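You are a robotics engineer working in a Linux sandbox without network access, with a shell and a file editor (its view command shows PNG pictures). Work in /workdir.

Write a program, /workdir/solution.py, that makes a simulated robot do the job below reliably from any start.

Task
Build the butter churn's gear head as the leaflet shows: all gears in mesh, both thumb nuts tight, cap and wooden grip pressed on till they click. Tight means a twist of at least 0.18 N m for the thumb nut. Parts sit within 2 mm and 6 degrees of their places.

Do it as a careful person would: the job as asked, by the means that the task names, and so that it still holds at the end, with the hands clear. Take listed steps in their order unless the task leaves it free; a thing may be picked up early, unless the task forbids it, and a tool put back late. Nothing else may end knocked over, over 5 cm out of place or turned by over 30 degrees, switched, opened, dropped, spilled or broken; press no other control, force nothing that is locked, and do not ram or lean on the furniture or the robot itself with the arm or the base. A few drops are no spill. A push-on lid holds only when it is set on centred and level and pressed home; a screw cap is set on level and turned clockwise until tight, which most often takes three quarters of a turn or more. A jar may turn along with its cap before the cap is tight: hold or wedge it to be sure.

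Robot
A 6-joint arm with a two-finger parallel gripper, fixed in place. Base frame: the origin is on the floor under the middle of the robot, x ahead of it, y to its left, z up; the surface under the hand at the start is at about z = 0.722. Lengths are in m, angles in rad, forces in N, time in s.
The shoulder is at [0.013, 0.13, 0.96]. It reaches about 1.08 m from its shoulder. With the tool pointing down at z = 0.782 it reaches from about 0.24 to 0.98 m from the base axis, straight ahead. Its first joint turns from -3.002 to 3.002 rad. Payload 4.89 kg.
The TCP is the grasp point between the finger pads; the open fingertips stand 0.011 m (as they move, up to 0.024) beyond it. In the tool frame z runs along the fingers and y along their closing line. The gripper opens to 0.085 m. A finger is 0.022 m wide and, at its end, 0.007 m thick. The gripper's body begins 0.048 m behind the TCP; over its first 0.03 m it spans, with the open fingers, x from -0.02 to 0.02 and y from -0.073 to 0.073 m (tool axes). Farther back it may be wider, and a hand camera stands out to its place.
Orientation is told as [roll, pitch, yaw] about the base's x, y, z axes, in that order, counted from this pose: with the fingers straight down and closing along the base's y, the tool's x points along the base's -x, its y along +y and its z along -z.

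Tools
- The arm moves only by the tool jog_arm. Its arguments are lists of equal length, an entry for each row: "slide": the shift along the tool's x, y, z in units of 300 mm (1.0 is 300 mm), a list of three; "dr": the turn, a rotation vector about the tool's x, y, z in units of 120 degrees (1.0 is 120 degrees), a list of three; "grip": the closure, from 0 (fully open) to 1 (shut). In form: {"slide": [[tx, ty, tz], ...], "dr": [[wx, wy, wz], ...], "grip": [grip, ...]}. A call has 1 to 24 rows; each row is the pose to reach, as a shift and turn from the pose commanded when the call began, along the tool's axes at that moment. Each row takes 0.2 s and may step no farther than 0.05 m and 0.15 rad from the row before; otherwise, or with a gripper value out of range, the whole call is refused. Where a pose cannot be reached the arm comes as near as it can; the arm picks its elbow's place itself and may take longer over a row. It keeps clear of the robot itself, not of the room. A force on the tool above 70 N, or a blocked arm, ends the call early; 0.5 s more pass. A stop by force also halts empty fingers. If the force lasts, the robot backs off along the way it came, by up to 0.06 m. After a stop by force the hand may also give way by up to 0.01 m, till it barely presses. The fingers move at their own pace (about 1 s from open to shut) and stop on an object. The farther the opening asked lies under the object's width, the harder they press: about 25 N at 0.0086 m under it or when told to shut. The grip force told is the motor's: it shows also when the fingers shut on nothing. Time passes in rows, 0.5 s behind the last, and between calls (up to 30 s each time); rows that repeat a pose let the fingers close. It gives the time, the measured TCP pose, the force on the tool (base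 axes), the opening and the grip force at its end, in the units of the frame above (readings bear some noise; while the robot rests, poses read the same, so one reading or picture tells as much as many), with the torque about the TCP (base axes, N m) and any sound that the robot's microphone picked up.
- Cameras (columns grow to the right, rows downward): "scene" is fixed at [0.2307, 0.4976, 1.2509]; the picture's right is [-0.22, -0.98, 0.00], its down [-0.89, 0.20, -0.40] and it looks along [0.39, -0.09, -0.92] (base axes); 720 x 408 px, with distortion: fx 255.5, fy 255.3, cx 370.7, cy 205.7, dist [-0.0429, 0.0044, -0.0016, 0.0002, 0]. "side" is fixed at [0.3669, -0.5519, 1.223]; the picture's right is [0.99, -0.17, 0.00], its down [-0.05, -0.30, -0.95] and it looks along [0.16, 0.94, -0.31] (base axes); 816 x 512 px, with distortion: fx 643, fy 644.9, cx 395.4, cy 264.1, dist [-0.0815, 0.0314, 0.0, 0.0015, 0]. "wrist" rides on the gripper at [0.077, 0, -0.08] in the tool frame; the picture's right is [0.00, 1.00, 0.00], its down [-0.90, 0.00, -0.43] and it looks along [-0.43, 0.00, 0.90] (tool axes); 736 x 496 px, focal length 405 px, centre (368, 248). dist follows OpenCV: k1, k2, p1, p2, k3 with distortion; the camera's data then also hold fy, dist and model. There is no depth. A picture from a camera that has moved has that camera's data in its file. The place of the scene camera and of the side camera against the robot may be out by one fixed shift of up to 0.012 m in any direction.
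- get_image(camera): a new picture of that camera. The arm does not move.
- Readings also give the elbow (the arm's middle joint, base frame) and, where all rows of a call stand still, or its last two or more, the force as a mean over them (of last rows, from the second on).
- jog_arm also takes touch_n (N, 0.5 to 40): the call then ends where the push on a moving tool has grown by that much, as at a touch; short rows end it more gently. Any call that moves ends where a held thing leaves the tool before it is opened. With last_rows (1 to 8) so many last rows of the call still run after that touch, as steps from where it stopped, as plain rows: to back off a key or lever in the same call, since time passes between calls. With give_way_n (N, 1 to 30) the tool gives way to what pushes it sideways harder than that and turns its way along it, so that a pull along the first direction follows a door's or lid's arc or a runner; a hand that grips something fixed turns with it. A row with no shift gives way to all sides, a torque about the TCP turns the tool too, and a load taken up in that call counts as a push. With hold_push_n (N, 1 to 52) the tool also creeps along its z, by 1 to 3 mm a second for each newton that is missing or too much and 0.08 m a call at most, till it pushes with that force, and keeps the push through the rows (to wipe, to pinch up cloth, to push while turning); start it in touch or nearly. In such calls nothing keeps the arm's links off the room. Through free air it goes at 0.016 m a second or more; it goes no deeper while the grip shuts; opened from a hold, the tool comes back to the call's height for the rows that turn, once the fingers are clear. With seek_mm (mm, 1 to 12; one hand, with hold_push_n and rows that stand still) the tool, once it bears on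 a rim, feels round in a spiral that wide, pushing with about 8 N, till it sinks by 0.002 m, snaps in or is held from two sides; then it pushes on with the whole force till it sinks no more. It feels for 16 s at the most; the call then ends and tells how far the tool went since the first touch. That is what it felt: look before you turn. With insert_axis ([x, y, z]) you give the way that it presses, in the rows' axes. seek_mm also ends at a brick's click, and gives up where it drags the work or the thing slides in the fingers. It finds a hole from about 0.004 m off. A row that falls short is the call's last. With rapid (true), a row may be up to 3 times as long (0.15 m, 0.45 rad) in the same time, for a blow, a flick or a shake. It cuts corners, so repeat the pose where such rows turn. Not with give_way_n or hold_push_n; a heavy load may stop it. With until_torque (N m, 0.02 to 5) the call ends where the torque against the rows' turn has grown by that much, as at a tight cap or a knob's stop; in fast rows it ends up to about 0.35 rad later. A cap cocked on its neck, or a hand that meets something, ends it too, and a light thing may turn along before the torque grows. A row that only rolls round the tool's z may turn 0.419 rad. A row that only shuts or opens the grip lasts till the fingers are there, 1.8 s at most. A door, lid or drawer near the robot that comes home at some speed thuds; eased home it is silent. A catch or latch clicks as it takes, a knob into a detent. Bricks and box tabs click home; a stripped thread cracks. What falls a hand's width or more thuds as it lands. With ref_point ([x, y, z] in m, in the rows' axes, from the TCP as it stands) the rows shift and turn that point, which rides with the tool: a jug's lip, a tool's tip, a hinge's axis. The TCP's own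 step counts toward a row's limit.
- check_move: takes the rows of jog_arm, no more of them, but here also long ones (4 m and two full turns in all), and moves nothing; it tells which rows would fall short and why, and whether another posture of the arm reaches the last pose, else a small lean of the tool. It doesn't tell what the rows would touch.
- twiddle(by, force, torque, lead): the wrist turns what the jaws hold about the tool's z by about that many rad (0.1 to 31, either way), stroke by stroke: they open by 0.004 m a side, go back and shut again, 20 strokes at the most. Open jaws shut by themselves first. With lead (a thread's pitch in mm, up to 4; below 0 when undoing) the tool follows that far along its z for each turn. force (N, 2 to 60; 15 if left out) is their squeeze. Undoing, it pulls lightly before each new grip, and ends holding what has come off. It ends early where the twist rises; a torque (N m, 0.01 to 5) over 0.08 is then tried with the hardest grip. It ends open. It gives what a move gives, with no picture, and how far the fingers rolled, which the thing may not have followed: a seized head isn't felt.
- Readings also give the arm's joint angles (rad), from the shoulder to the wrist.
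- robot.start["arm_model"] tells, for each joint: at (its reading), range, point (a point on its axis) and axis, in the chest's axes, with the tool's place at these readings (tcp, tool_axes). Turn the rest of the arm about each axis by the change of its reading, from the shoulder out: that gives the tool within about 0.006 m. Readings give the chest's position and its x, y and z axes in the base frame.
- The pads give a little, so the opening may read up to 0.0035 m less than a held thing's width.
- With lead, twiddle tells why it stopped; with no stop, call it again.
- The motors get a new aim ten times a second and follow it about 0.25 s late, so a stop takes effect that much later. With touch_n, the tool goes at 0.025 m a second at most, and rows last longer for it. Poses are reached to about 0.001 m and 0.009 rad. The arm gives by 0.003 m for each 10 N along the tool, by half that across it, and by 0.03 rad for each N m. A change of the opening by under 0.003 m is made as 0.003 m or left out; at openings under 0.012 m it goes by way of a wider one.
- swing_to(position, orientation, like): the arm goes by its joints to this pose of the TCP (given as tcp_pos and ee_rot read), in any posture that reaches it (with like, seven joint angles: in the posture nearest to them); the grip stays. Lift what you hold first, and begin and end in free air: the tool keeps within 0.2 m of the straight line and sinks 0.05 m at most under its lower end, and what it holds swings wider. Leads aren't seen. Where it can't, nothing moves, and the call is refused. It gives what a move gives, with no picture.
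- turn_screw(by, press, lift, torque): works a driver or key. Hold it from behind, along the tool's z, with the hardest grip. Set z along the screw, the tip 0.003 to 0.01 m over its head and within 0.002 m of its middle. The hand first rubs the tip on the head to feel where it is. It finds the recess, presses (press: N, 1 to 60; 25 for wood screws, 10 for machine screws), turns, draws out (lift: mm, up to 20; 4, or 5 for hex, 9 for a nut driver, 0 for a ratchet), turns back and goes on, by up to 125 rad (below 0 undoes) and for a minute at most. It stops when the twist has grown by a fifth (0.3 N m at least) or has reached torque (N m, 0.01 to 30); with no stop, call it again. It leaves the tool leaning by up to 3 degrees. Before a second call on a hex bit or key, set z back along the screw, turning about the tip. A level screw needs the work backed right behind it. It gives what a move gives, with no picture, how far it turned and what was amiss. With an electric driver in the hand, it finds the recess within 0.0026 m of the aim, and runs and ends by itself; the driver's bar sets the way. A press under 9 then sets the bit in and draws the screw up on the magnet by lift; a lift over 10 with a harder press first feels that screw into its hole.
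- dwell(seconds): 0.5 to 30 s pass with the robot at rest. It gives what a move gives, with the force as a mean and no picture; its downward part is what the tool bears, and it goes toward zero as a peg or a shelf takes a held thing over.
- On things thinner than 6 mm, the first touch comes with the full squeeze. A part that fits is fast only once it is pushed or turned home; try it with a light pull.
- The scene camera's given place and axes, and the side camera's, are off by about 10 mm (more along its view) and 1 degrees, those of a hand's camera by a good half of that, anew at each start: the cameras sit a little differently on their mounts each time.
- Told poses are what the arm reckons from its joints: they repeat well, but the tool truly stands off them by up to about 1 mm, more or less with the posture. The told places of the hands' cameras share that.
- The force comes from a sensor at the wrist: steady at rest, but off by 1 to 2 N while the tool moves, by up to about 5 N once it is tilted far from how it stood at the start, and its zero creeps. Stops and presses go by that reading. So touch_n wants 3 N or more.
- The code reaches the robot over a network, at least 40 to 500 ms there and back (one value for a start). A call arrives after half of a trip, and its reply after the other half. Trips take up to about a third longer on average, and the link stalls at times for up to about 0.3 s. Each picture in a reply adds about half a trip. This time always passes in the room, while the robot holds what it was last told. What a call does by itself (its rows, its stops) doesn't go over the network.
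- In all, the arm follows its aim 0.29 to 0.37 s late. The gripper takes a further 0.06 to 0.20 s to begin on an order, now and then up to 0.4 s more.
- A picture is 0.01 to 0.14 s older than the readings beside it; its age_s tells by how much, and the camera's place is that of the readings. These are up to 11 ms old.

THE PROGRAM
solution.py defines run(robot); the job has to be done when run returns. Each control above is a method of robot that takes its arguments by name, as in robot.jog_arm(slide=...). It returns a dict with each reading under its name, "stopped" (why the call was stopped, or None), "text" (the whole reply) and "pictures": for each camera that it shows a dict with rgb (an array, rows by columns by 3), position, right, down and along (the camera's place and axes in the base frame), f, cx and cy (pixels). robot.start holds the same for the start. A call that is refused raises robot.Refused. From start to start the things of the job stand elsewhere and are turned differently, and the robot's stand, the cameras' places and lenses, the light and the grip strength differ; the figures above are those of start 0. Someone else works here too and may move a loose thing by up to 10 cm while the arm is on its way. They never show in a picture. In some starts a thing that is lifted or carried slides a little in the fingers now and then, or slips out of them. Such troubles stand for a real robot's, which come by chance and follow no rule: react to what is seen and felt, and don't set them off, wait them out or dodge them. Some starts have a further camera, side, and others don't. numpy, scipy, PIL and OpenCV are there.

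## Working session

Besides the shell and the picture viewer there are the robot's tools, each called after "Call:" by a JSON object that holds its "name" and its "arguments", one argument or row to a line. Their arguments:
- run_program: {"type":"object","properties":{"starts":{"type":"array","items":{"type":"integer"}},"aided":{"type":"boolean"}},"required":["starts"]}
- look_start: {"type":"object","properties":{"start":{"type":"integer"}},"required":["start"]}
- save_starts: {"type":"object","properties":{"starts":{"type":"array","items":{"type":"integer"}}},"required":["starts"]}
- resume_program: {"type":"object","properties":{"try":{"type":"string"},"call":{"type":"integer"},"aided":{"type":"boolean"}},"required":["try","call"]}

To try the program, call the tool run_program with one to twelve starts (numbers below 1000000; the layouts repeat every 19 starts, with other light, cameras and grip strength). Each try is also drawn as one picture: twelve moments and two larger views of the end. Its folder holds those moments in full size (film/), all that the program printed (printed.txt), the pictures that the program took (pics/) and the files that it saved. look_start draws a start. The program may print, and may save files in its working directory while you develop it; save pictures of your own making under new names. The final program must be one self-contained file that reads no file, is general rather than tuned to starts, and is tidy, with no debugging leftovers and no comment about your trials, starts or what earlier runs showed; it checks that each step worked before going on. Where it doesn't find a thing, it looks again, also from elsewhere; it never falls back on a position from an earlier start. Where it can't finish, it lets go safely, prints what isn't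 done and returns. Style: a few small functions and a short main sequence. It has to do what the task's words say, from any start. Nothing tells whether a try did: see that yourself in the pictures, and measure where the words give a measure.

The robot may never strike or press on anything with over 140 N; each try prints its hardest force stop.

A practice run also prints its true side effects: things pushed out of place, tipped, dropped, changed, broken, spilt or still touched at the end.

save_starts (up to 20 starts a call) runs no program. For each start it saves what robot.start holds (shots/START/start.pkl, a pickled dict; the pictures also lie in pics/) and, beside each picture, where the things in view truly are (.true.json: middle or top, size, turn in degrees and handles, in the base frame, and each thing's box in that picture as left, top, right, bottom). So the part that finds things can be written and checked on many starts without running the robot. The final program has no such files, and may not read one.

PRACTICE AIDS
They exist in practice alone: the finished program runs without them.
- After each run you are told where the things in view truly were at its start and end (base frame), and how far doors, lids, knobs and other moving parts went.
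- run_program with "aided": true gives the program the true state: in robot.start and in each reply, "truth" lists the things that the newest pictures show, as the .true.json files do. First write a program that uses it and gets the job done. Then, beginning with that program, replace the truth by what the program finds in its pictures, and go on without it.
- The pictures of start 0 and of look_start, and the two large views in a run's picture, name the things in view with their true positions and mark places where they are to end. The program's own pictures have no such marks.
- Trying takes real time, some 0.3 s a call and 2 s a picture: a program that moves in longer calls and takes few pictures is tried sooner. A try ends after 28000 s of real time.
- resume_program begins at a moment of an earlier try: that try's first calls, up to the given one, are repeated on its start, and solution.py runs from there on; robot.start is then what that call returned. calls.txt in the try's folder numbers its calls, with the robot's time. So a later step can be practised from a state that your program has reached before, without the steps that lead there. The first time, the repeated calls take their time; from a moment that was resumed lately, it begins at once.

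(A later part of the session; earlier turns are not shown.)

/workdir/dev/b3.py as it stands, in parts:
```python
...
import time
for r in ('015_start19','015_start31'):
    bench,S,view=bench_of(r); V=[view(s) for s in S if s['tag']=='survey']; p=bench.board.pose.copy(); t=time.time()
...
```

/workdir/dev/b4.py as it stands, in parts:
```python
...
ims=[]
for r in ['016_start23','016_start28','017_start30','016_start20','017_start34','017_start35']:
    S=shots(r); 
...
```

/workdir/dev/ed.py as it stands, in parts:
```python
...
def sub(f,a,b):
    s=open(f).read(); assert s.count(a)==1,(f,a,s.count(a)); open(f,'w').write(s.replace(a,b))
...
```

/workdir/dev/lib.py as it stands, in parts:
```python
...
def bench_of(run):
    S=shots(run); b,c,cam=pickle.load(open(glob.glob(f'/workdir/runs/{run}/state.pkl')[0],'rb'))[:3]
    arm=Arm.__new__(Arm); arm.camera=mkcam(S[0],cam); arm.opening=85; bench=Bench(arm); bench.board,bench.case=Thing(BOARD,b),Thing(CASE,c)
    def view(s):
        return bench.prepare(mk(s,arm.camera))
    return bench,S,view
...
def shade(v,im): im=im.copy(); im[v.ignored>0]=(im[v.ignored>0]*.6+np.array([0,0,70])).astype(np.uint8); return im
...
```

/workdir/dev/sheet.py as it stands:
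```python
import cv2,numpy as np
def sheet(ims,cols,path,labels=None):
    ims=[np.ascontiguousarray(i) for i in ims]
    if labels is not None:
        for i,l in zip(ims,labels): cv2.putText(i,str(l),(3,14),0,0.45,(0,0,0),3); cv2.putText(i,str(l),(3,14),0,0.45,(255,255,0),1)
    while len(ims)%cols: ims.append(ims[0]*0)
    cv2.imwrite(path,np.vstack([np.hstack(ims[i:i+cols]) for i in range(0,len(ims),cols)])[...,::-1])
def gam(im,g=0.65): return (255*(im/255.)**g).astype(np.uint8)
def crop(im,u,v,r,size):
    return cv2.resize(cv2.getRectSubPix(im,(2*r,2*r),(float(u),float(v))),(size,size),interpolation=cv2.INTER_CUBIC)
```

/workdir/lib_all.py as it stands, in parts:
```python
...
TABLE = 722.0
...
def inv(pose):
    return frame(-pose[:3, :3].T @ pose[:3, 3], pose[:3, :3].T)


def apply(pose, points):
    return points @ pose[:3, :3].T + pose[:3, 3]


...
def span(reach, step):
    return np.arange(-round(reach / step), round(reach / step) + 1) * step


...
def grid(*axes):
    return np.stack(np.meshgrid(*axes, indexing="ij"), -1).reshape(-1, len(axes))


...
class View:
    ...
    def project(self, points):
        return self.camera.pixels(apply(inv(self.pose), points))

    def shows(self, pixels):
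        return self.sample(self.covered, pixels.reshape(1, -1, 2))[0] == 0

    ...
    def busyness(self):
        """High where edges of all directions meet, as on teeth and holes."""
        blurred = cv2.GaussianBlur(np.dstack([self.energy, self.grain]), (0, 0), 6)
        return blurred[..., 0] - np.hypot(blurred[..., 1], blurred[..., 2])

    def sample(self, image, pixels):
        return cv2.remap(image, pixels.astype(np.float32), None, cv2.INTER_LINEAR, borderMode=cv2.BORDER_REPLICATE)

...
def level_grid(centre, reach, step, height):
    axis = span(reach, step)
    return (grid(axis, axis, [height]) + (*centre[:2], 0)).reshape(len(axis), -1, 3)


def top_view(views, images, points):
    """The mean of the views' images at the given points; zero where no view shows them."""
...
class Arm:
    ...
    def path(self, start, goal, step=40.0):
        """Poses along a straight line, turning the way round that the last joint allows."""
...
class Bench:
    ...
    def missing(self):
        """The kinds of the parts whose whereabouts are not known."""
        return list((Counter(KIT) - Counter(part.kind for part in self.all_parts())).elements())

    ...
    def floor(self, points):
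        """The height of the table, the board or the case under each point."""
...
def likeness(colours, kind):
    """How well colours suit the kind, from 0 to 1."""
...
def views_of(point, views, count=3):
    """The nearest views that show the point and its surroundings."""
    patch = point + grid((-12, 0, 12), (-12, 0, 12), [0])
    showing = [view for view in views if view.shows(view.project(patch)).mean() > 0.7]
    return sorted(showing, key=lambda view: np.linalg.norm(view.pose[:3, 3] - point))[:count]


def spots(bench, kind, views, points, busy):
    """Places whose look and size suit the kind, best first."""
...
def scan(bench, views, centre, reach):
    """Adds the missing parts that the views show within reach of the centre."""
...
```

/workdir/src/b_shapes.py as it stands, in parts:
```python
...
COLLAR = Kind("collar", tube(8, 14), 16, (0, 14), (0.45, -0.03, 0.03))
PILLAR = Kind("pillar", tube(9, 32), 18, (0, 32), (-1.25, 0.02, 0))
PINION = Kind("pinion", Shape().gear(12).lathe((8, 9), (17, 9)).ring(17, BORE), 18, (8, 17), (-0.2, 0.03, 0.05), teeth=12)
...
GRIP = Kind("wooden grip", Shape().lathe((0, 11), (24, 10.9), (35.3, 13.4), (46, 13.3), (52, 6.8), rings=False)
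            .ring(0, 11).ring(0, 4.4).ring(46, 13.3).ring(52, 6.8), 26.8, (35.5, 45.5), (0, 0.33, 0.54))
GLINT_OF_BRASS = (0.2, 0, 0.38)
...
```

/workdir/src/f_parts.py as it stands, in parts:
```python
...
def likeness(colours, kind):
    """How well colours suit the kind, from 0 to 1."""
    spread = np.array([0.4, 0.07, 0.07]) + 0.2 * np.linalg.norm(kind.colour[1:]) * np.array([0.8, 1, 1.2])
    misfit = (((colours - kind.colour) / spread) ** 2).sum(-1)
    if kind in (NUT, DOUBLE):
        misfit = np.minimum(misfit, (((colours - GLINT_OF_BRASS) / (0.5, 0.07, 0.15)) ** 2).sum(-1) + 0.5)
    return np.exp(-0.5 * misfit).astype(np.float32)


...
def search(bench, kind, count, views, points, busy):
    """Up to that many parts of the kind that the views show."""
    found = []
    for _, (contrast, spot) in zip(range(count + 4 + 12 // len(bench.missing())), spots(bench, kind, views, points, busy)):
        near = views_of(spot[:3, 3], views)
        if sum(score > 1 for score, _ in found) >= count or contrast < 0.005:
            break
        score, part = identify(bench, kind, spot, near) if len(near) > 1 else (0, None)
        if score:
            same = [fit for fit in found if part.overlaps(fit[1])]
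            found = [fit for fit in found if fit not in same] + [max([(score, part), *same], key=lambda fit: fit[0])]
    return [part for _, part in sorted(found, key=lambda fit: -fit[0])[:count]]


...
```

```bash
cd /workdir; sed -i 's/26.8, (35.5, 45.5), (0, 0.33, 0.54))/26.8, (35.5, 45.5), (-0.25, 0.39, 0.6))/' src/b_shapes.py; time ./ev
```

```text
start19 50s 15   
start20 48s 15 thumb nut e1.0 t39/45 s0.84 FALSE [('pinion', (0.31))]
start21 43s 15   
start22 35s 15   
start24 65s 15 collar e0.9 t85/90 s0.63; thumb nut e1.3 t9/14 s0.76  
start25 61s 15   
start26 63s 15   
start27 62s 15 pillar e3.2 t0/0 s0.63 FALSE [('collar', (0.51))]
start38 53s 15   
start23 41s 15   
start28 29s 15 collar e3.0 t1/0 s0.71  
start31 57s 15   
start32 55s 15   
start33 60s 15   
start34 59s 15 pillar e1.3 t81/90 s0.78  
start35 66s 15   
start36 39s 15  FALSE [('collar', (0.47))]
start37 36s 15 pinion e2.6 t0/0 s0.46; thumb nut e2.8 t89/90 s0.57 FALSE [('collar', (0.55))]
start50 38s 15   
start29 64s 14 MISS pillar t90 []  
start30 33s 15 collar e3.0 t88/90 s0.63  
real	9m15.043s
user	17m35.845s
sys	0m2.184s
```

```bash
cd /workdir; cat > dev/g5.py <<'EOF'
import lib
from lib import *
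bench,S,view=bench_of('019_start29'); V=[view(s) for s in S if s['tag']=='survey']; lib.DEBUG=[]
T=list({(t['name'],tuple(np.round(t['centre'],2))):t for s in S for t in s['truth'] if t['name']=='pillar'}.values()); print([(t['centre'],t['tilt']) for t in T])
for k in range(2):
    lib.DEBUG=[]; scan(bench,V,apply(bench.board.pose,np.array([0,-110,0.])),600)
    print([k.name for k in bench.missing()])
    for d in lib.DEBUG:
        if d[0]=='pillar': print(np.round(d[2]),'%.2f'%d[3],d[5],np.round(d[4].middle),round(np.degrees(d[4].tilt)))
c=1000*np.array([t for t in T if t['tilt']>45][0]['centre'])
ims=[]
for v in views_of(c,V):
    u,w=v.project(c).astype(int); im=cv2.copyMakeBorder(shade(v,gam(v.rgb,.8)),100,100,100,100,0); ims.append(cv2.resize(im[w:w+200,u:u+200],None,fx=2,fy=2)[::-1,::-1])
sheet(ims,3,'/workdir/pics/t.png')
EOF
./py dev/g5.py
```

```text
[([0.822, 0.158, 0.747], 0), ([0.54, 0.243, 0.731], 90)]
['pillar']
[782. 289. 742.] 0.15 False [793. 302. 749.] 57
[118. 709. 742.] 0.38 True [127. 715. 740.] 77
[702. 371. 742.] 0.27 True [688. 365. 752.] 57
[378. 701. 742.] 0.14 True [372. 706. 748.] 33
[806. 163. 742.] 0.79 True [821. 159. 747.] 0
[688. 383. 742.] 0.27 True [680. 373. 751.] 57
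[516. 513. 742.] 0.18 True [509. 504. 750.] 67
[130. 723. 742.] 0.37 True [126. 717. 739.] 77
[184. 685. 742.] 0.33 False [171. 686. 747.] 58
[500. 519. 742.] 0.15 True [489. 512. 750.] 65
[386. 719. 742.] 0.15 True [391. 722. 747.] 35
[730.  97. 742.] 0.00 True [734. 104. 741.] 1
['pillar']
[802. 159. 742.] 0.50 True [818. 158. 746.] 15
[782. 289. 742.] 0.15 False [793. 302. 749.] 57
[118. 709. 742.] 0.38 True [127. 715. 740.] 77
[702. 371. 742.] 0.27 True [688. 365. 752.] 57
[378. 701. 742.] 0.14 True [372. 706. 748.] 33
[130. 723. 742.] 0.37 True [126. 717. 739.] 77
[688. 383. 742.] 0.27 True [680. 373. 751.] 57
[516. 513. 742.] 0.18 True [509. 504. 750.] 67
[500. 519. 742.] 0.15 True [489. 512. 750.] 65
[184. 685. 742.] 0.33 False [171. 686. 747.] 58
[730.  97. 742.] 0.00 True [734. 104. 741.] 1
[850. 263. 742.] 0.26 False [840. 273. 745.] 59
[320. 809. 742.] 0.28 False [323. 822. 749.] 43
[816. 259. 742.] 0.25 False [827. 271. 746.] 73
[670. 405. 742.] 0.33 False [681. 417. 741.] 90
[532. 507. 742.] 0.17 True [525. 496. 749.] 57
[822. 177. 742.] 0.40 True [831. 163. 747.] 41
```

View /workdir/pics/t.png

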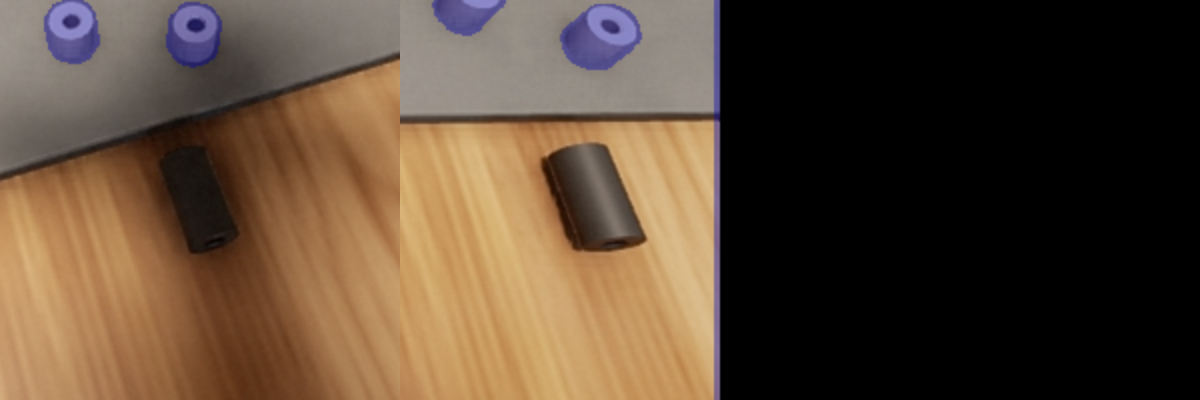

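```bash
cd /workdir; cat > dev/g6.py <<'EOF'
import lib
from lib import *
for run in ('019_start29','015_start31','017_start34','017_start50'):
    bench,S,view=bench_of(run); V=[view(s) for s in S if s['tag']=='survey']; lib.DEBUG=[]
    T=list({(t['name'],tuple(np.round(t['centre'],2))):t for s in S for t in s['truth'] if t['name']=='pillar'}.values())
    points = level_grid(apply(bench.board.pose,np.array([0,-110,0.])), 600, 2, TABLE + 20)
    points[..., 2] = np.maximum(points[..., 2], bench.floor(points) + 9)
    on_table = (abs(apply(inv(bench.board.pose), points)[..., :2] + (0, 150)) < (545, 295)).all(2)
    busy = top_view(V, [view.busyness() for view in V], points) * on_table
    sp=[s for _,s in zip(range(60),spots(bench,PILLAR,V,points,busy))]
    for t in T:
        c=1000*np.array(t['centre']); print(run,c,t['tilt'],'rank',[(k,round(float(s),3)) for k,(s,p) in enumerate(sp) if np.linalg.norm(p[:2,3]-c[:2])<22][:2],'top',np.round([sp[k][0] for k in (0,5,10,20)],3))
        i=np.unravel_index(np.linalg.norm(points[...,:2]-c[:2],axis=2).argmin(),busy.shape); print('   busy',busy[i])
        for v in V:
            px=v.project(c+grid(span(4,2),span(4,2),[0]))
            if v.shows(px).all(): col=np.median(v.sample(v.colours,px[None])[0],0); print('    ',col,likeness(col,PILLAR),v.grey, v.sample(v.ignored,px[None]).max())
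EOF
./py dev/g6.py
```

```text
019_start29 [822. 158. 747.] 0 rank [(8, 0.123), (21, 0.075)] top [0.23 0.17 0.12 0.07]
   busy 0.25264788
     [-1.51  0.1   0.05] 0.33122936 [127. 119. 111.] 0
     [-1.87  0.12  0.08] 0.06984772 [128. 119. 111.] 0
019_start29 [540. 243. 731.] 90 rank [(45, 0.045)] top [0.23 0.17 0.12 0.07]
   busy 0.06468976
     [-0.46  0.06  0.05] 0.10084773 [133. 124. 116.] 0
     [-2.07  0.15  0.12] 0.007837662 [131. 123. 114.] 0
015_start31 [702. 337. 747.] 0 rank [(5, 0.226), (15, 0.089)] top [0.38 0.23 0.13 0.06]
   busy 0.29800138
     [-0.6   0.02 -0.02] 0.26420864 [110. 109. 112.] 0
     [-0.51  0.03 -0.03] 0.1722494 [104. 104. 107.] 0
     [-0.64  0.08 -0.  ] 0.22848524 [100. 100. 103.] 0
015_start31 [878.  45. 731.] 90 rank [(4, 0.251), (11, 0.113)] top [0.38 0.23 0.13 0.06]
   busy 0.08548042
     [-0.8   0.12  0.03] 0.18923517 [104. 104. 107.] 0
     [-0.93  0.08  0.02] 0.52503675 [123. 121. 126.] 0
017_start34 [666. 168. 747.] 0 rank [(2, 0.29), (20, 0.074)] top [0.38 0.19 0.12 0.07]
   busy 0.33557117
     [-1.23  0.05 -0.  ] 0.904137 [129. 114. 103.] 0
     [-1.2   0.05 -0.03] 0.83800614 [124. 111. 100.] 0
     [-1.04  0.05 -0.  ] 0.81610185 [131. 117. 104.] 0
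     [-1.06  0.05  0.  ] 0.8114834 [126. 112. 100.] 0
017_start34 [623.  94. 731.] 90 rank [(12, 0.118), (19, 0.08)] top [0.38 0.19 0.12 0.07]
   busy 0.08898453
     [-0.53  0.06  0.05] 0.13433781 [129. 114. 103.] 0
     [-1.17  0.09  0.03] 0.57947373 [124. 111. 100.] 0
017_start50 [702. 337. 747.] 0 rank [(3, 0.242), (20, 0.086)] top [0.31 0.21 0.16 0.09]
   busy 0.3149284
     [-1.45  0.08  0.01] 0.65984255 [122. 109. 103.] 0
     [-1.34  0.05 -0.01] 0.9140428 [127. 113. 105.] 0
     [-0.93  0.07  0.03] 0.49848655 [117. 103.  96.] 0
017_start50 [878.  44. 731.] 90 rank [(7, 0.188), (16, 0.108)] top [0.31 0.21 0.16 0.09]
   busy 0.097238526
     [-0.54  0.08  0.04] 0.13860445 [127. 113. 105.] 0
     [-1.71  0.14 -0.01] 0.1372805 [133. 119. 111.] 0
```

```bash
cd /workdir; cat > /tmp/e.py <<'EOF'
import sys; sys.path.insert(0,'dev')
from ed import *
sub('src/f_parts.py','''np.array([0.4, 0.07, 0.07]) + 0.2''','''np.array([0.75 if kind is PILLAR else 0.4, 0.07, 0.07]) + 0.2''')
sub('src/b_shapes.py','''(-1.25, 0.02, 0))''','''(-1.35, 0.07, 0.03))''')
sub('src/f_parts.py','''count + 4 + 12 // len''','''count + 4 + 18 // len''')
EOF
./py /tmp/e.py; ./py dev/g6.py | grep rank; ./py dev/g5.py | head -30
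```

```text
019_start29 [822. 158. 747.] 0 rank [(3, 0.227), (4, 0.214)] top [0.38 0.2  0.17 0.12]
019_start29 [540. 243. 731.] 90 rank [(12, 0.157), (30, 0.097)] top [0.38 0.2  0.17 0.12]
015_start31 [702. 337. 747.] 0 rank [(3, 0.315)] top [0.45 0.25 0.18 0.12]
015_start31 [878.  45. 731.] 90 rank [(2, 0.36), (4, 0.275)] top [0.45 0.25 0.18 0.12]
017_start34 [666. 168. 747.] 0 rank [(2, 0.301), (23, 0.107)] top [0.35 0.25 0.15 0.11]
017_start34 [623.  94. 731.] 90 rank [(5, 0.251), (6, 0.232)] top [0.35 0.25 0.15 0.11]
017_start50 [702. 337. 747.] 0 rank [(3, 0.314), (21, 0.116)] top [0.49 0.26 0.17 0.12]
017_start50 [878.  44. 731.] 90 rank [(1, 0.342), (5, 0.256)] top [0.49 0.26 0.17 0.12]
[([0.822, 0.158, 0.747], 0), ([0.54, 0.243, 0.731], 90)]
[]
[832. 159. 742.] 0.79 True [822. 158. 747.] 0
[812. 161. 742.] 0.79 True [822. 159. 747.] 0
[118. 709. 742.] 0.38 True [127. 715. 740.] 77
[700. 371. 742.] 0.26 True [687. 370. 745.] 55
[388. 717. 742.] 0.18 False [400. 729. 751.] 65
[780. 291. 742.] 0.00 True [792. 292. 749.] 2
[730.  97. 742.] 0.00 True [734. 104. 741.] 1
[530. 239. 742.] 0.64 True [539. 243. 730.] 94
[]
```

```bash
cd /workdir; ./build dev/hooks.py dev/log.py
```

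```text
(no output)
```

Call:
{"name": "run_program", "arguments": {
  "starts": [120,127,129,131,126,174],
  "aided": true
}}

```text
start 120: the program ran to its end; ended at 1589 s after 576 calls; force stops 0; side effects: none; picture: runs/035_start120/film.png
truly, at the start (base frame, m): gear case middle [0.559, 0.432, 0.781], turned -153.0 degrees; wide bush middle [0.479, 0.269, 0.732], turned 143.0 degrees; pinion middle [0.696, 0.191, 0.739], turned -21.0 degrees; collar middle [0.738, 0.068, 0.738], turned 52.0 degrees; pinion middle [0.835, 0.108, 0.739], turned -32.0 degrees; collar middle [0.621, 0.118, 0.729], turned -114.0 degrees; double gear middle [0.439, 0.669, 0.746], turned -51.0 degrees; drive gear middle [0.205, 0.676, 0.76], turned 33.0 degrees; pillar middle [0.37, 0.485, 0.747], turned -149.0 degrees; pillar middle [0.812, 0.311, 0.747], turned 69.0 degrees; bridge middle [0.771, 0.275, 0.746], turned -45.0 degrees; crank middle [0.255, 0.761, 0.749], turned -25.0 degrees; thumb nut middle [0.761, 0.413, 0.738], turned -17.0 degrees; thumb nut middle [0.572, 0.194, 0.738], turned 122.0 degrees; axle cap middle [0.572, 0.613, 0.739], turned 125.0 degrees; wooden grip middle [0.351, 0.73, 0.744], turned -166.0 degrees
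truly, at the end (base frame, m): gear case middle [0.559, 0.432, 0.781], turned -153.0 degrees; wide bush middle [0.607, 0.455, 0.758], turned 118.0 degrees; pinion middle [0.524, 0.413, 0.76], turned -6.0 degrees; collar middle [0.496, 0.4, 0.776], turned 79.0 degrees; pinion middle [0.496, 0.4, 0.76], turned 9.0 degrees; collar middle [0.524, 0.414, 0.776], turned -132.0 degrees; double gear middle [0.562, 0.432, 0.767], turned -61.0 degrees; drive gear middle [0.607, 0.455, 0.792], turned 27.0 degrees; pillar middle [0.653, 0.479, 0.768], turned -166.0 degrees; pillar middle [0.465, 0.385, 0.768], turned 81.0 degrees; bridge middle [0.56, 0.432, 0.787], turned -154.0 degrees; crank middle [0.571, 0.438, 0.823], turned -153.0 degrees; thumb nut middle [0.653, 0.479, 0.797], turned -26.0 degrees; thumb nut middle [0.466, 0.385, 0.797], turned 132.0 degrees; axle cap middle [0.607, 0.455, 0.83], turned 107.0 degrees; wooden grip middle [0.531, 0.418, 0.839], turned -16.0 degrees
The gear head is built.

start 127: the program ran to its end; ended at 1664 s after 582 calls; force stops 0; side effects: none; picture: runs/035_start127/film.png
truly, at the start (base frame, m): gear case middle [0.609, 0.393, 0.781], turned -135.0 degrees; wide bush middle [0.312, 0.527, 0.737], turned 85.0 degrees; pinion middle [0.811, 0.399, 0.739], turned 159.0 degrees; collar middle [0.809, 0.183, 0.738], turned 112.0 degrees; pinion middle [0.784, 0.136, 0.739], turned -20.0 degrees; collar middle [0.644, 0.179, 0.738], turned -113.0 degrees; double gear middle [0.475, 0.566, 0.746], turned 33.0 degrees; drive gear middle [0.187, 0.737, 0.76], turned 102.0 degrees; pillar middle [0.476, 0.478, 0.747], turned 22.0 degrees; pillar middle [0.504, 0.422, 0.747], turned -106.0 degrees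; bridge middle [0.791, 0.31, 0.746], turned -44.0 degrees; crank middle [0.355, 0.724, 0.749], turned 73.0 degrees; thumb nut middle [0.865, 0.343, 0.738], turned 158.0 degrees; thumb nut middle [0.716, 0.091, 0.732], turned -132.0 degrees; axle cap middle [0.255, 0.649, 0.739], turned -84.0 degrees; wooden grip middle [0.415, 0.485, 0.744], turned 138.0 degrees
truly, at the end (base frame, m): gear case middle [0.609, 0.393, 0.781], turned -135.0 degrees; wide bush middle [0.647, 0.431, 0.758], turned 82.0 degrees; pinion middle [0.58, 0.365, 0.76], turned 168.0 degrees; collar middle [0.558, 0.344, 0.776], turned 160.0 degrees; pinion middle [0.558, 0.344, 0.76], turned 50.0 degrees; collar middle [0.58, 0.365, 0.776], turned -75.0 degrees; double gear middle [0.61, 0.395, 0.767], turned 38.0 degrees; drive gear middle [0.646, 0.431, 0.792], turned 46.0 degrees; pillar middle [0.534, 0.319, 0.768], turned 39.0 degrees; pillar middle [0.683, 0.467, 0.768], turned -94.0 degrees; bridge middle [0.609, 0.393, 0.787], turned -135.0 degrees; crank middle [0.618, 0.402, 0.823], turned -134.0 degrees; thumb nut middle [0.683, 0.467, 0.797], turned 170.0 degrees; thumb nut middle [0.534, 0.319, 0.797], turned -148.0 degrees; axle cap middle [0.646, 0.431, 0.83], turned -99.0 degrees; wooden grip middle [0.586, 0.371, 0.839], turned 88.0 degrees
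The gear head is built.

start 129: the program ran to its end; ended at 1829 s after 686 calls; force stops 0; side effects: none; picture: runs/035_start129/film.png
truly, at the start (base frame, m): gear case middle [0.513, 0.304, 0.781], turned -47.0 degrees; wide bush middle [0.34, 0.706, 0.737], turned 5.0 degrees; pinion middle [0.723, 0.02, 0.736], turned 161.0 degrees; collar middle [0.783, -0.042, 0.729], turned 154.0 degrees; pinion middle [0.781, 0.136, 0.739], turned -57.0 degrees; collar middle [0.676, 0.231, 0.738], turned 26.0 degrees; double gear middle [0.391, 0.541, 0.746], turned -142.0 degrees; drive gear middle [0.213, 0.608, 0.76], turned 69.0 degrees; pillar middle [0.666, 0.168, 0.747], turned 158.0 degrees; pillar middle [0.623, 0.094, 0.731], turned -46.0 degrees; bridge middle [0.843, 0.198, 0.746], turned -45.0 degrees; crank middle [0.471, 0.668, 0.749], turned -58.0 degrees; thumb nut middle [0.877, 0.264, 0.738], turned -54.0 degrees; thumb nut middle [0.818, 0.0, 0.738], turned 172.0 degrees; axle cap middle [0.557, 0.533, 0.739], turned -27.0 degrees; wooden grip middle [0.441, 0.615, 0.744], turned -59.0 degrees
truly, at the end (base frame, m): gear case middle [0.513, 0.304, 0.781], turned -47.0 degrees; wide bush middle [0.477, 0.342, 0.758], turned -103.0 degrees; pinion middle [0.561, 0.252, 0.76], turned 147.0 degrees; collar middle [0.562, 0.252, 0.776], turned 62.0 degrees; pinion middle [0.541, 0.274, 0.76], turned -106.0 degrees; collar middle [0.541, 0.274, 0.776], turned -39.0 degrees; double gear middle [0.511, 0.305, 0.767], turned 128.0 degrees; drive gear middle [0.477, 0.342, 0.792], turned -47.0 degrees; pillar middle [0.442, 0.381, 0.768], turned 109.0 degrees; pillar middle [0.585, 0.228, 0.768], turned -83.0 degrees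; bridge middle [0.513, 0.304, 0.787], turned -47.0 degrees; crank middle [0.505, 0.313, 0.823], turned -47.0 degrees; thumb nut middle [0.442, 0.38, 0.797], turned -133.0 degrees; thumb nut middle [0.585, 0.227, 0.797], turned 112.0 degrees; axle cap middle [0.477, 0.342, 0.83], turned -89.0 degrees; wooden grip middle [0.536, 0.281, 0.839], turned 165.0 degrees
The gear head is built.

start 131: the program ran to its end; ended at 1847 s after 707 calls; force stops 0; side effects: none; picture: runs/035_start131/film.png
truly, at the start (base frame, m): gear case middle [0.672, 0.539, 0.781], turned 140.0 degrees; wide bush middle [0.374, 0.731, 0.737], turned 40.0 degrees; pinion middle [0.489, 0.387, 0.735], turned 87.0 degrees; collar middle [0.635, 0.338, 0.738], turned -163.0 degrees; pinion middle [0.728, 0.337, 0.739], turned -127.0 degrees; collar middle [0.938, 0.386, 0.738], turned -1.0 degrees; double gear middle [0.412, 0.591, 0.746], turned -111.0 degrees; drive gear middle [0.311, 0.645, 0.76], turned 77.0 degrees; pillar middle [0.876, 0.407, 0.747], turned 60.0 degrees; pillar middle [0.871, 0.129, 0.747], turned -167.0 degrees; bridge middle [0.889, 0.298, 0.746], turned -45.0 degrees; crank middle [0.418, 0.802, 0.749], turned -138.0 degrees; thumb nut middle [0.802, 0.176, 0.738], turned 57.0 degrees; thumb nut middle [0.968, 0.326, 0.738], turned -146.0 degrees; axle cap middle [0.459, 0.682, 0.739], turned 78.0 degrees; wooden grip middle [0.51, 0.76, 0.744], turned 12.0 degrees
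truly, at the end (base frame, m): gear case middle [0.672, 0.539, 0.781], turned 140.0 degrees; wide bush middle [0.712, 0.505, 0.758], turned 156.0 degrees; pinion middle [0.617, 0.584, 0.76], turned 36.0 degrees; collar middle [0.64, 0.564, 0.776], turned 143.0 degrees; pinion middle [0.64, 0.564, 0.76], turned 174.0 degrees; collar middle [0.617, 0.583, 0.776], turned -57.0 degrees; double gear middle [0.674, 0.537, 0.767], turned 166.0 degrees; drive gear middle [0.713, 0.505, 0.792], turned -40.0 degrees; pillar middle [0.753, 0.471, 0.768], turned 1.0 degrees; pillar middle [0.591, 0.606, 0.768], turned 152.0 degrees; bridge middle [0.672, 0.538, 0.787], turned 140.0 degrees; crank middle [0.682, 0.531, 0.823], turned 140.0 degrees; thumb nut middle [0.591, 0.605, 0.797], turned 1.0 degrees; thumb nut middle [0.753, 0.472, 0.797], turned 144.0 degrees; axle cap middle [0.713, 0.505, 0.83], turned -7.0 degrees; wooden grip middle [0.647, 0.559, 0.839], turned -69.0 degrees
Trying again: the arm stopped on its way (stopped in row 17: the held thing left the tool; the commanded pose is now the measured one).
Trying again: the fingers missed the double gear.
Trying again: the arm stopped on its way (stopped in row 4: the held thing left the tool; the commanded pose is now the measured one).
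The gear head is built.

start 126: the program ran to its end; ended at 1642 s after 603 calls; force stops 0; side effects: none; picture: runs/035_start126/film.png
truly, at the start (base frame, m): gear case middle [0.609, 0.445, 0.779], turned 55.0 degrees; wide bush middle [0.78, 0.51, 0.737], turned -33.0 degrees; pinion middle [0.847, 0.296, 0.739], turned -30.0 degrees; collar middle [0.661, 0.305, 0.738], turned 133.0 degrees; pinion middle [0.953, 0.059, 0.739], turned 153.0 degrees; collar middle [1.001, 0.318, 0.738], turned 19.0 degrees; double gear middle [0.578, 0.757, 0.746], turned -143.0 degrees; drive gear middle [0.435, 0.677, 0.76], turned 22.0 degrees; pillar middle [0.702, 0.337, 0.747], turned 148.0 degrees; pillar middle [0.878, 0.044, 0.731], turned 133.0 degrees; bridge middle [0.946, 0.294, 0.746], turned -46.0 degrees; crank middle [0.467, 0.814, 0.749], turned 148.0 degrees; thumb nut middle [0.937, 0.207, 0.738], turned -172.0 degrees; thumb nut middle [1.04, 0.161, 0.738], turned -52.0 degrees; axle cap middle [0.729, 0.605, 0.739], turned -53.0 degrees; wooden grip middle [0.689, 0.656, 0.744], turned 125.0 degrees
truly, at the end (base frame, m): gear case middle [0.608, 0.445, 0.779], turned 55.0 degrees; wide bush middle [0.577, 0.402, 0.755], turned -11.0 degrees; pinion middle [0.631, 0.478, 0.759], turned 53.0 degrees; collar middle [0.632, 0.478, 0.775], turned 171.0 degrees; pinion middle [0.649, 0.502, 0.76], turned -139.0 degrees; collar middle [0.649, 0.503, 0.776], turned 41.0 degrees; double gear middle [0.607, 0.443, 0.766], turned -33.0 degrees; drive gear middle [0.577, 0.402, 0.789], turned 55.0 degrees; pillar middle [0.547, 0.36, 0.764], turned -169.0 degrees; pillar middle [0.669, 0.53, 0.768], turned -140.0 degrees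; bridge middle [0.608, 0.445, 0.785], turned 55.0 degrees; crank middle [0.599, 0.434, 0.821], turned 55.0 degrees; thumb nut middle [0.547, 0.359, 0.793], turned -86.0 degrees; thumb nut middle [0.669, 0.53, 0.797], turned -18.0 degrees; axle cap middle [0.577, 0.401, 0.827], turned -28.0 degrees; wooden grip middle [0.624, 0.471, 0.838], turned -113.0 degrees
The gear head is built.

start 174: the program ran to its end; ended at 1602 s after 588 calls; force stops 0; side effects: none; picture: runs/035_start174/film.png
truly, at the start (base frame, m): gear case middle [0.632, 0.42, 0.781], turned -45.0 degrees; wide bush middle [0.536, 0.395, 0.737], turned 53.0 degrees; pinion middle [0.647, 0.165, 0.736], turned 88.0 degrees; collar middle [0.581, 0.227, 0.729], turned 57.0 degrees; pinion middle [0.772, 0.047, 0.738], turned -149.0 degrees; collar middle [0.714, 0.095, 0.729], turned 51.0 degrees; double gear middle [0.292, 0.588, 0.746], turned 34.0 degrees; drive gear middle [0.445, 0.453, 0.76], turned 32.0 degrees; pillar middle [0.803, 0.218, 0.747], turned -71.0 degrees; pillar middle [0.802, 0.115, 0.747], turned -92.0 degrees; bridge middle [0.865, 0.243, 0.746], turned -45.0 degrees; crank middle [0.225, 0.632, 0.749], turned -134.0 degrees; thumb nut middle [0.902, 0.277, 0.738], turned -126.0 degrees; thumb nut middle [0.858, 0.333, 0.738], turned 1.0 degrees; axle cap middle [0.409, 0.674, 0.739], turned 180.0 degrees; wooden grip middle [0.334, 0.482, 0.74], turned -167.0 degrees
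truly, at the end (base frame, m): gear case middle [0.632, 0.42, 0.781], turned -45.0 degrees; wide bush middle [0.595, 0.458, 0.758], turned -23.0 degrees; pinion middle [0.661, 0.391, 0.76], turned 52.0 degrees; collar middle [0.66, 0.392, 0.776], turned -35.0 degrees; pinion middle [0.682, 0.37, 0.76], turned 178.0 degrees; collar middle [0.682, 0.371, 0.776], turned -42.0 degrees; double gear middle [0.631, 0.422, 0.767], turned -77.0 degrees; drive gear middle [0.595, 0.458, 0.792], turned -45.0 degrees; pillar middle [0.558, 0.495, 0.768], turned -117.0 degrees; pillar middle [0.706, 0.346, 0.768], turned -138.0 degrees; bridge middle [0.632, 0.421, 0.787], turned -45.0 degrees; crank middle [0.624, 0.43, 0.823], turned -45.0 degrees; thumb nut middle [0.706, 0.346, 0.797], turned 149.0 degrees; thumb nut middle [0.558, 0.495, 0.797], turned -79.0 degrees; axle cap middle [0.595, 0.458, 0.83], turned 90.0 degrees; wooden grip middle [0.655, 0.398, 0.839], turned 148.0 degrees
The gear head is built.
```

```bash
cd /workdir; for r in 120 127 129 131 126 174; do echo "== $r"; grep -v 'hold \[\|case \[\|plan\|took\|reached\|let go\|located' runs/035_start$r/log.txt | grep 'TROUBLE\|SLID\|HIDDEN\|remedy [^pt]\|remedy true\|SET_DOWN\|REFIND\|survey\|scan\|end real\|HEARD\|STOP.*\(sank\|felt\|limit\|left\)' | sed -E 's/ +/ /g' | cut -c1-130; grep 'inspect.*crank' runs/035_start$r/log.txt | tail -1 | sed -E 's/ +/ /g'; done
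```

```text
== 120
 109.3 survey shot 30
 588.2 STOP call 277 stopped in row 4: it sank and bears again, or is held from two sides; the commanded pose is now the p [523.5 
 691.5 hold SLID [ 0.68 -0.06 0.2 -1.34 0.31 0.01] s 0.64/0.72 bridge [558.5 430.6 843.6] tilt 1.4 yaw -153 ERR [-0.5 -0.4 0.6] tr
1224.2 remedy fit call 435
1397.0 STOP call 501 HEARD snap p [526.1 415.1 880.5] F [-6.3 -1.4 17.5] w 0.0
1536.6 STOP call 559 HEARD snap p [606.4 455. 863. ] F [-5.9 -2.6 27.7] w 0.0
1588.8 end real 2867 cpu 259
1563.0 inspect [ 0.15 -0.09 1.01 1.28 4.38 0.13] crank [570.5 437.3 823.9] tilt 4.6 yaw -153 ERR [-0.5 -0.7 0.9] truetilt 5 yaw -153 s 0.60 shot 155
== 127
 85.3 survey shot 22
 999.9 STOP call 389 stopped in row 4: it sank and bears again, or is held from two sides; the commanded pose is now the p [537.2 
1229.1 remedy fit call 420
1277.4 hold SLID [-0.16 0.04 -4.52 0.63 0.54 0.13] s 0.21/0.65 crank [622.3 399.4 887.6] tilt 0.7 yaw -127 ERR [ 0.3 -0.6 -0.4] tr
1310.8 remedy true_up call 454
1451.1 STOP call 505 HEARD snap p [582.5 365. 879.1] F [-10.2 -9. 19.4] w 0.0
1571.5 STOP call 552 stopped in row 4: it sank and bears again, or is held from two sides; the commanded pose is now the p [647.1 
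1607.4 STOP call 565 HEARD snap p [646.5 430. 862.1] F [-5. -2.6 20.4] w 0.0
1664.1 end real 3044 cpu 261
1635.2 inspect [ 0.17 -0.76 1.22 0.16 3.43 -0.29] crank [618. 402.3 823.5] tilt 3.6 yaw -136 ERR [-0. 0.3 0.5] truetilt 5 yaw -134 s 0.55 shot 149
== 129
 74.8 survey shot 22
 443.7 STOP call 209 stopped in row 4: it sank and bears again, or is held from two sides; the commanded pose is now the p [442.5 
 492.7 hold SLID [ 5.65 0.31 -5.17 0.36 14.43 -0.04] s 0.70/0.79 pillar [592.6 222.4 858.7] tilt 14.2 yaw -32 ERR [ 8.6 -4.6 -5.3]
 506.8 STOP call 237 stopped in row 4: it sank and bears again, or is held from two sides; the commanded pose is now the p [554.9 
 512.7 STOP call 239 stopped in row 4: it sank and bears again, or is held from two sides; the commanded pose is now the p [555.2 
 526.6 remedy fit call 247
 563.9 survey shot 83
 563.9 scan missing ['pillar'] -> []
 604.6 scan missing ['pillar'] -> ['pillar']
 655.4 survey shot 97
 655.4 scan missing ['pillar'] -> []
 712.0 hold SLID [ 3.57 0.52 -3.94 -0.27 0.72 -0. ] s 0.29/0.44 pillar [587.6 225.3 823.9] tilt 1.0 yaw -53 ERR [ 2.6 -1.7 -4.1] t
 724.0 STOP call 333 stopped in row 4: it sank and bears again, or is held from two sides; the commanded pose is now the p [585. 2
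1411.7 remedy fit call 524
1488.6 remedy true_up call 557
1632.8 STOP call 611 HEARD snap p [542.3 275.7 879.6] F [ 7.1 -6.4 27.7] w 0.0
1774.7 STOP call 669 HEARD snap p [477.3 342.6 862.6] F [-3.7 -1.7 20.4] w 0.0
1828.8 end real 3220 cpu 325
1801.6 inspect [ 0.07 0.42 0.57 -0.95 4.79 0.25] crank [505. 314.3 823.2] tilt 4.8 yaw -47 ERR [-0. 1.3 0.2] truetilt 5 yaw -47 s 0.62 shot 183
== 131
 74.2 survey shot 22
 74.2 scan missing all -> ['pinion']
 112.7 scan missing ['pinion'] -> ['pinion']
 159.2 STOP call 61 stopped in row 17: the held thing left the tool; the commanded pose is now the measured one HEARD thud p [711.
 159.2 TROUBLE in thread_on the arm stopped on its way (stopped in row 17: the held thing left the tool; the commanded pose is now
 180.1 remedy fit call 71
 187.5 scan missing ['wide bush', 'pinion'] -> ['wide bush', 'pinion']
 221.0 survey shot 43
 221.0 scan missing ['wide bush', 'pinion'] -> []
 274.5 SET_DOWN
 477.7 TROUBLE in take the fingers missed the double gear call 217 shot 71
 500.3 remedy fit call 227
 509.0 scan missing ['double gear'] -> []
 539.4 STOP call 246 stopped in row 4: the held thing left the tool; the commanded pose is now the measured one p [495. 543.2 875.
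 539.4 TROUBLE in thread_on the arm stopped on its way (stopped in row 4: the held thing left the tool; the commanded pose is now 
 562.7 remedy fit call 256
 571.0 scan missing ['double gear'] -> []
1449.3 remedy fit call 549
1520.7 remedy true_up call 579
1654.7 STOP call 632 HEARD snap p [642.6 563.5 879.5] F [-4.6 4.5 17.8] w 0.0
1795.3 STOP call 690 HEARD snap p [712.1 504.8 862.3] F [-5. -2.4 27. ] w 0.0
1846.7 end real 3105 cpu 347
1820.7 inspect [-0.02 -0.62 0.61 0.56 4.44 -0.04] crank [681.3 530.9 823.4] tilt 4.6 yaw 140 ERR [-0.7 -0.1 0.4] truetilt 5 yaw 140 s 0.64 shot 192
== 126
 107.5 survey shot 30
 718.5 remedy fit call 344
 808.2 STOP call 388 stopped in row 4: it sank and bears again, or is held from two sides; the commanded pose is now the p [547.1 
1294.7 remedy fit call 465
1455.6 STOP call 531 HEARD snap p [628.2 476. 878.4] F [ 3. 4.3 27.5] w 0.0
1589.4 STOP call 586 HEARD snap p [576.1 400.3 859.3] F [-2.6 -2.2 11.9] w 0.0
1641.9 end real 2870 cpu 262
1615.4 inspect [-0.28 0.52 1.26 -0.63 4.84 0.29] crank [599.4 434.3 820.6] tilt 3.9 yaw 55 ERR [ 0.4 0.3 -0.4] truetilt 4 yaw 55 s 0.63 shot 164
== 174
 76.8 survey shot 22
 708.1 STOP call 349 stopped in row 4: it sank and bears again, or is held from two sides; the commanded pose is now the p [558. 4
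1184.5 remedy fit call 424
1259.8 remedy true_up call 456
1406.3 STOP call 514 HEARD snap p [665. 392.3 879.4] F [ 9.6 -10.6 24.8] w 0.0
1509.2 hold SLID [-0.03 -0.04 -0.66 -1.33 -1.28 -0. ] s 0.63/0.71 axle cap [595. 457.4 882.6] tilt 1.9 yaw -180 ERR [ 1. -0.6 -0.4
1549.2 STOP call 571 HEARD snap p [595. 457.8 862.5] F [-2.7 -1.6 11.9] w 0.0
1602.2 end real 2870 cpu 241
1575.6 inspect [ 0.04 0.22 0.65 -0.93 4.54 0.35] crank [624. 429.7 822.8] tilt 4.5 yaw -45 ERR [-0. -0.3 -0.2] truetilt 5 yaw -45 s 0.66 shot 153
```

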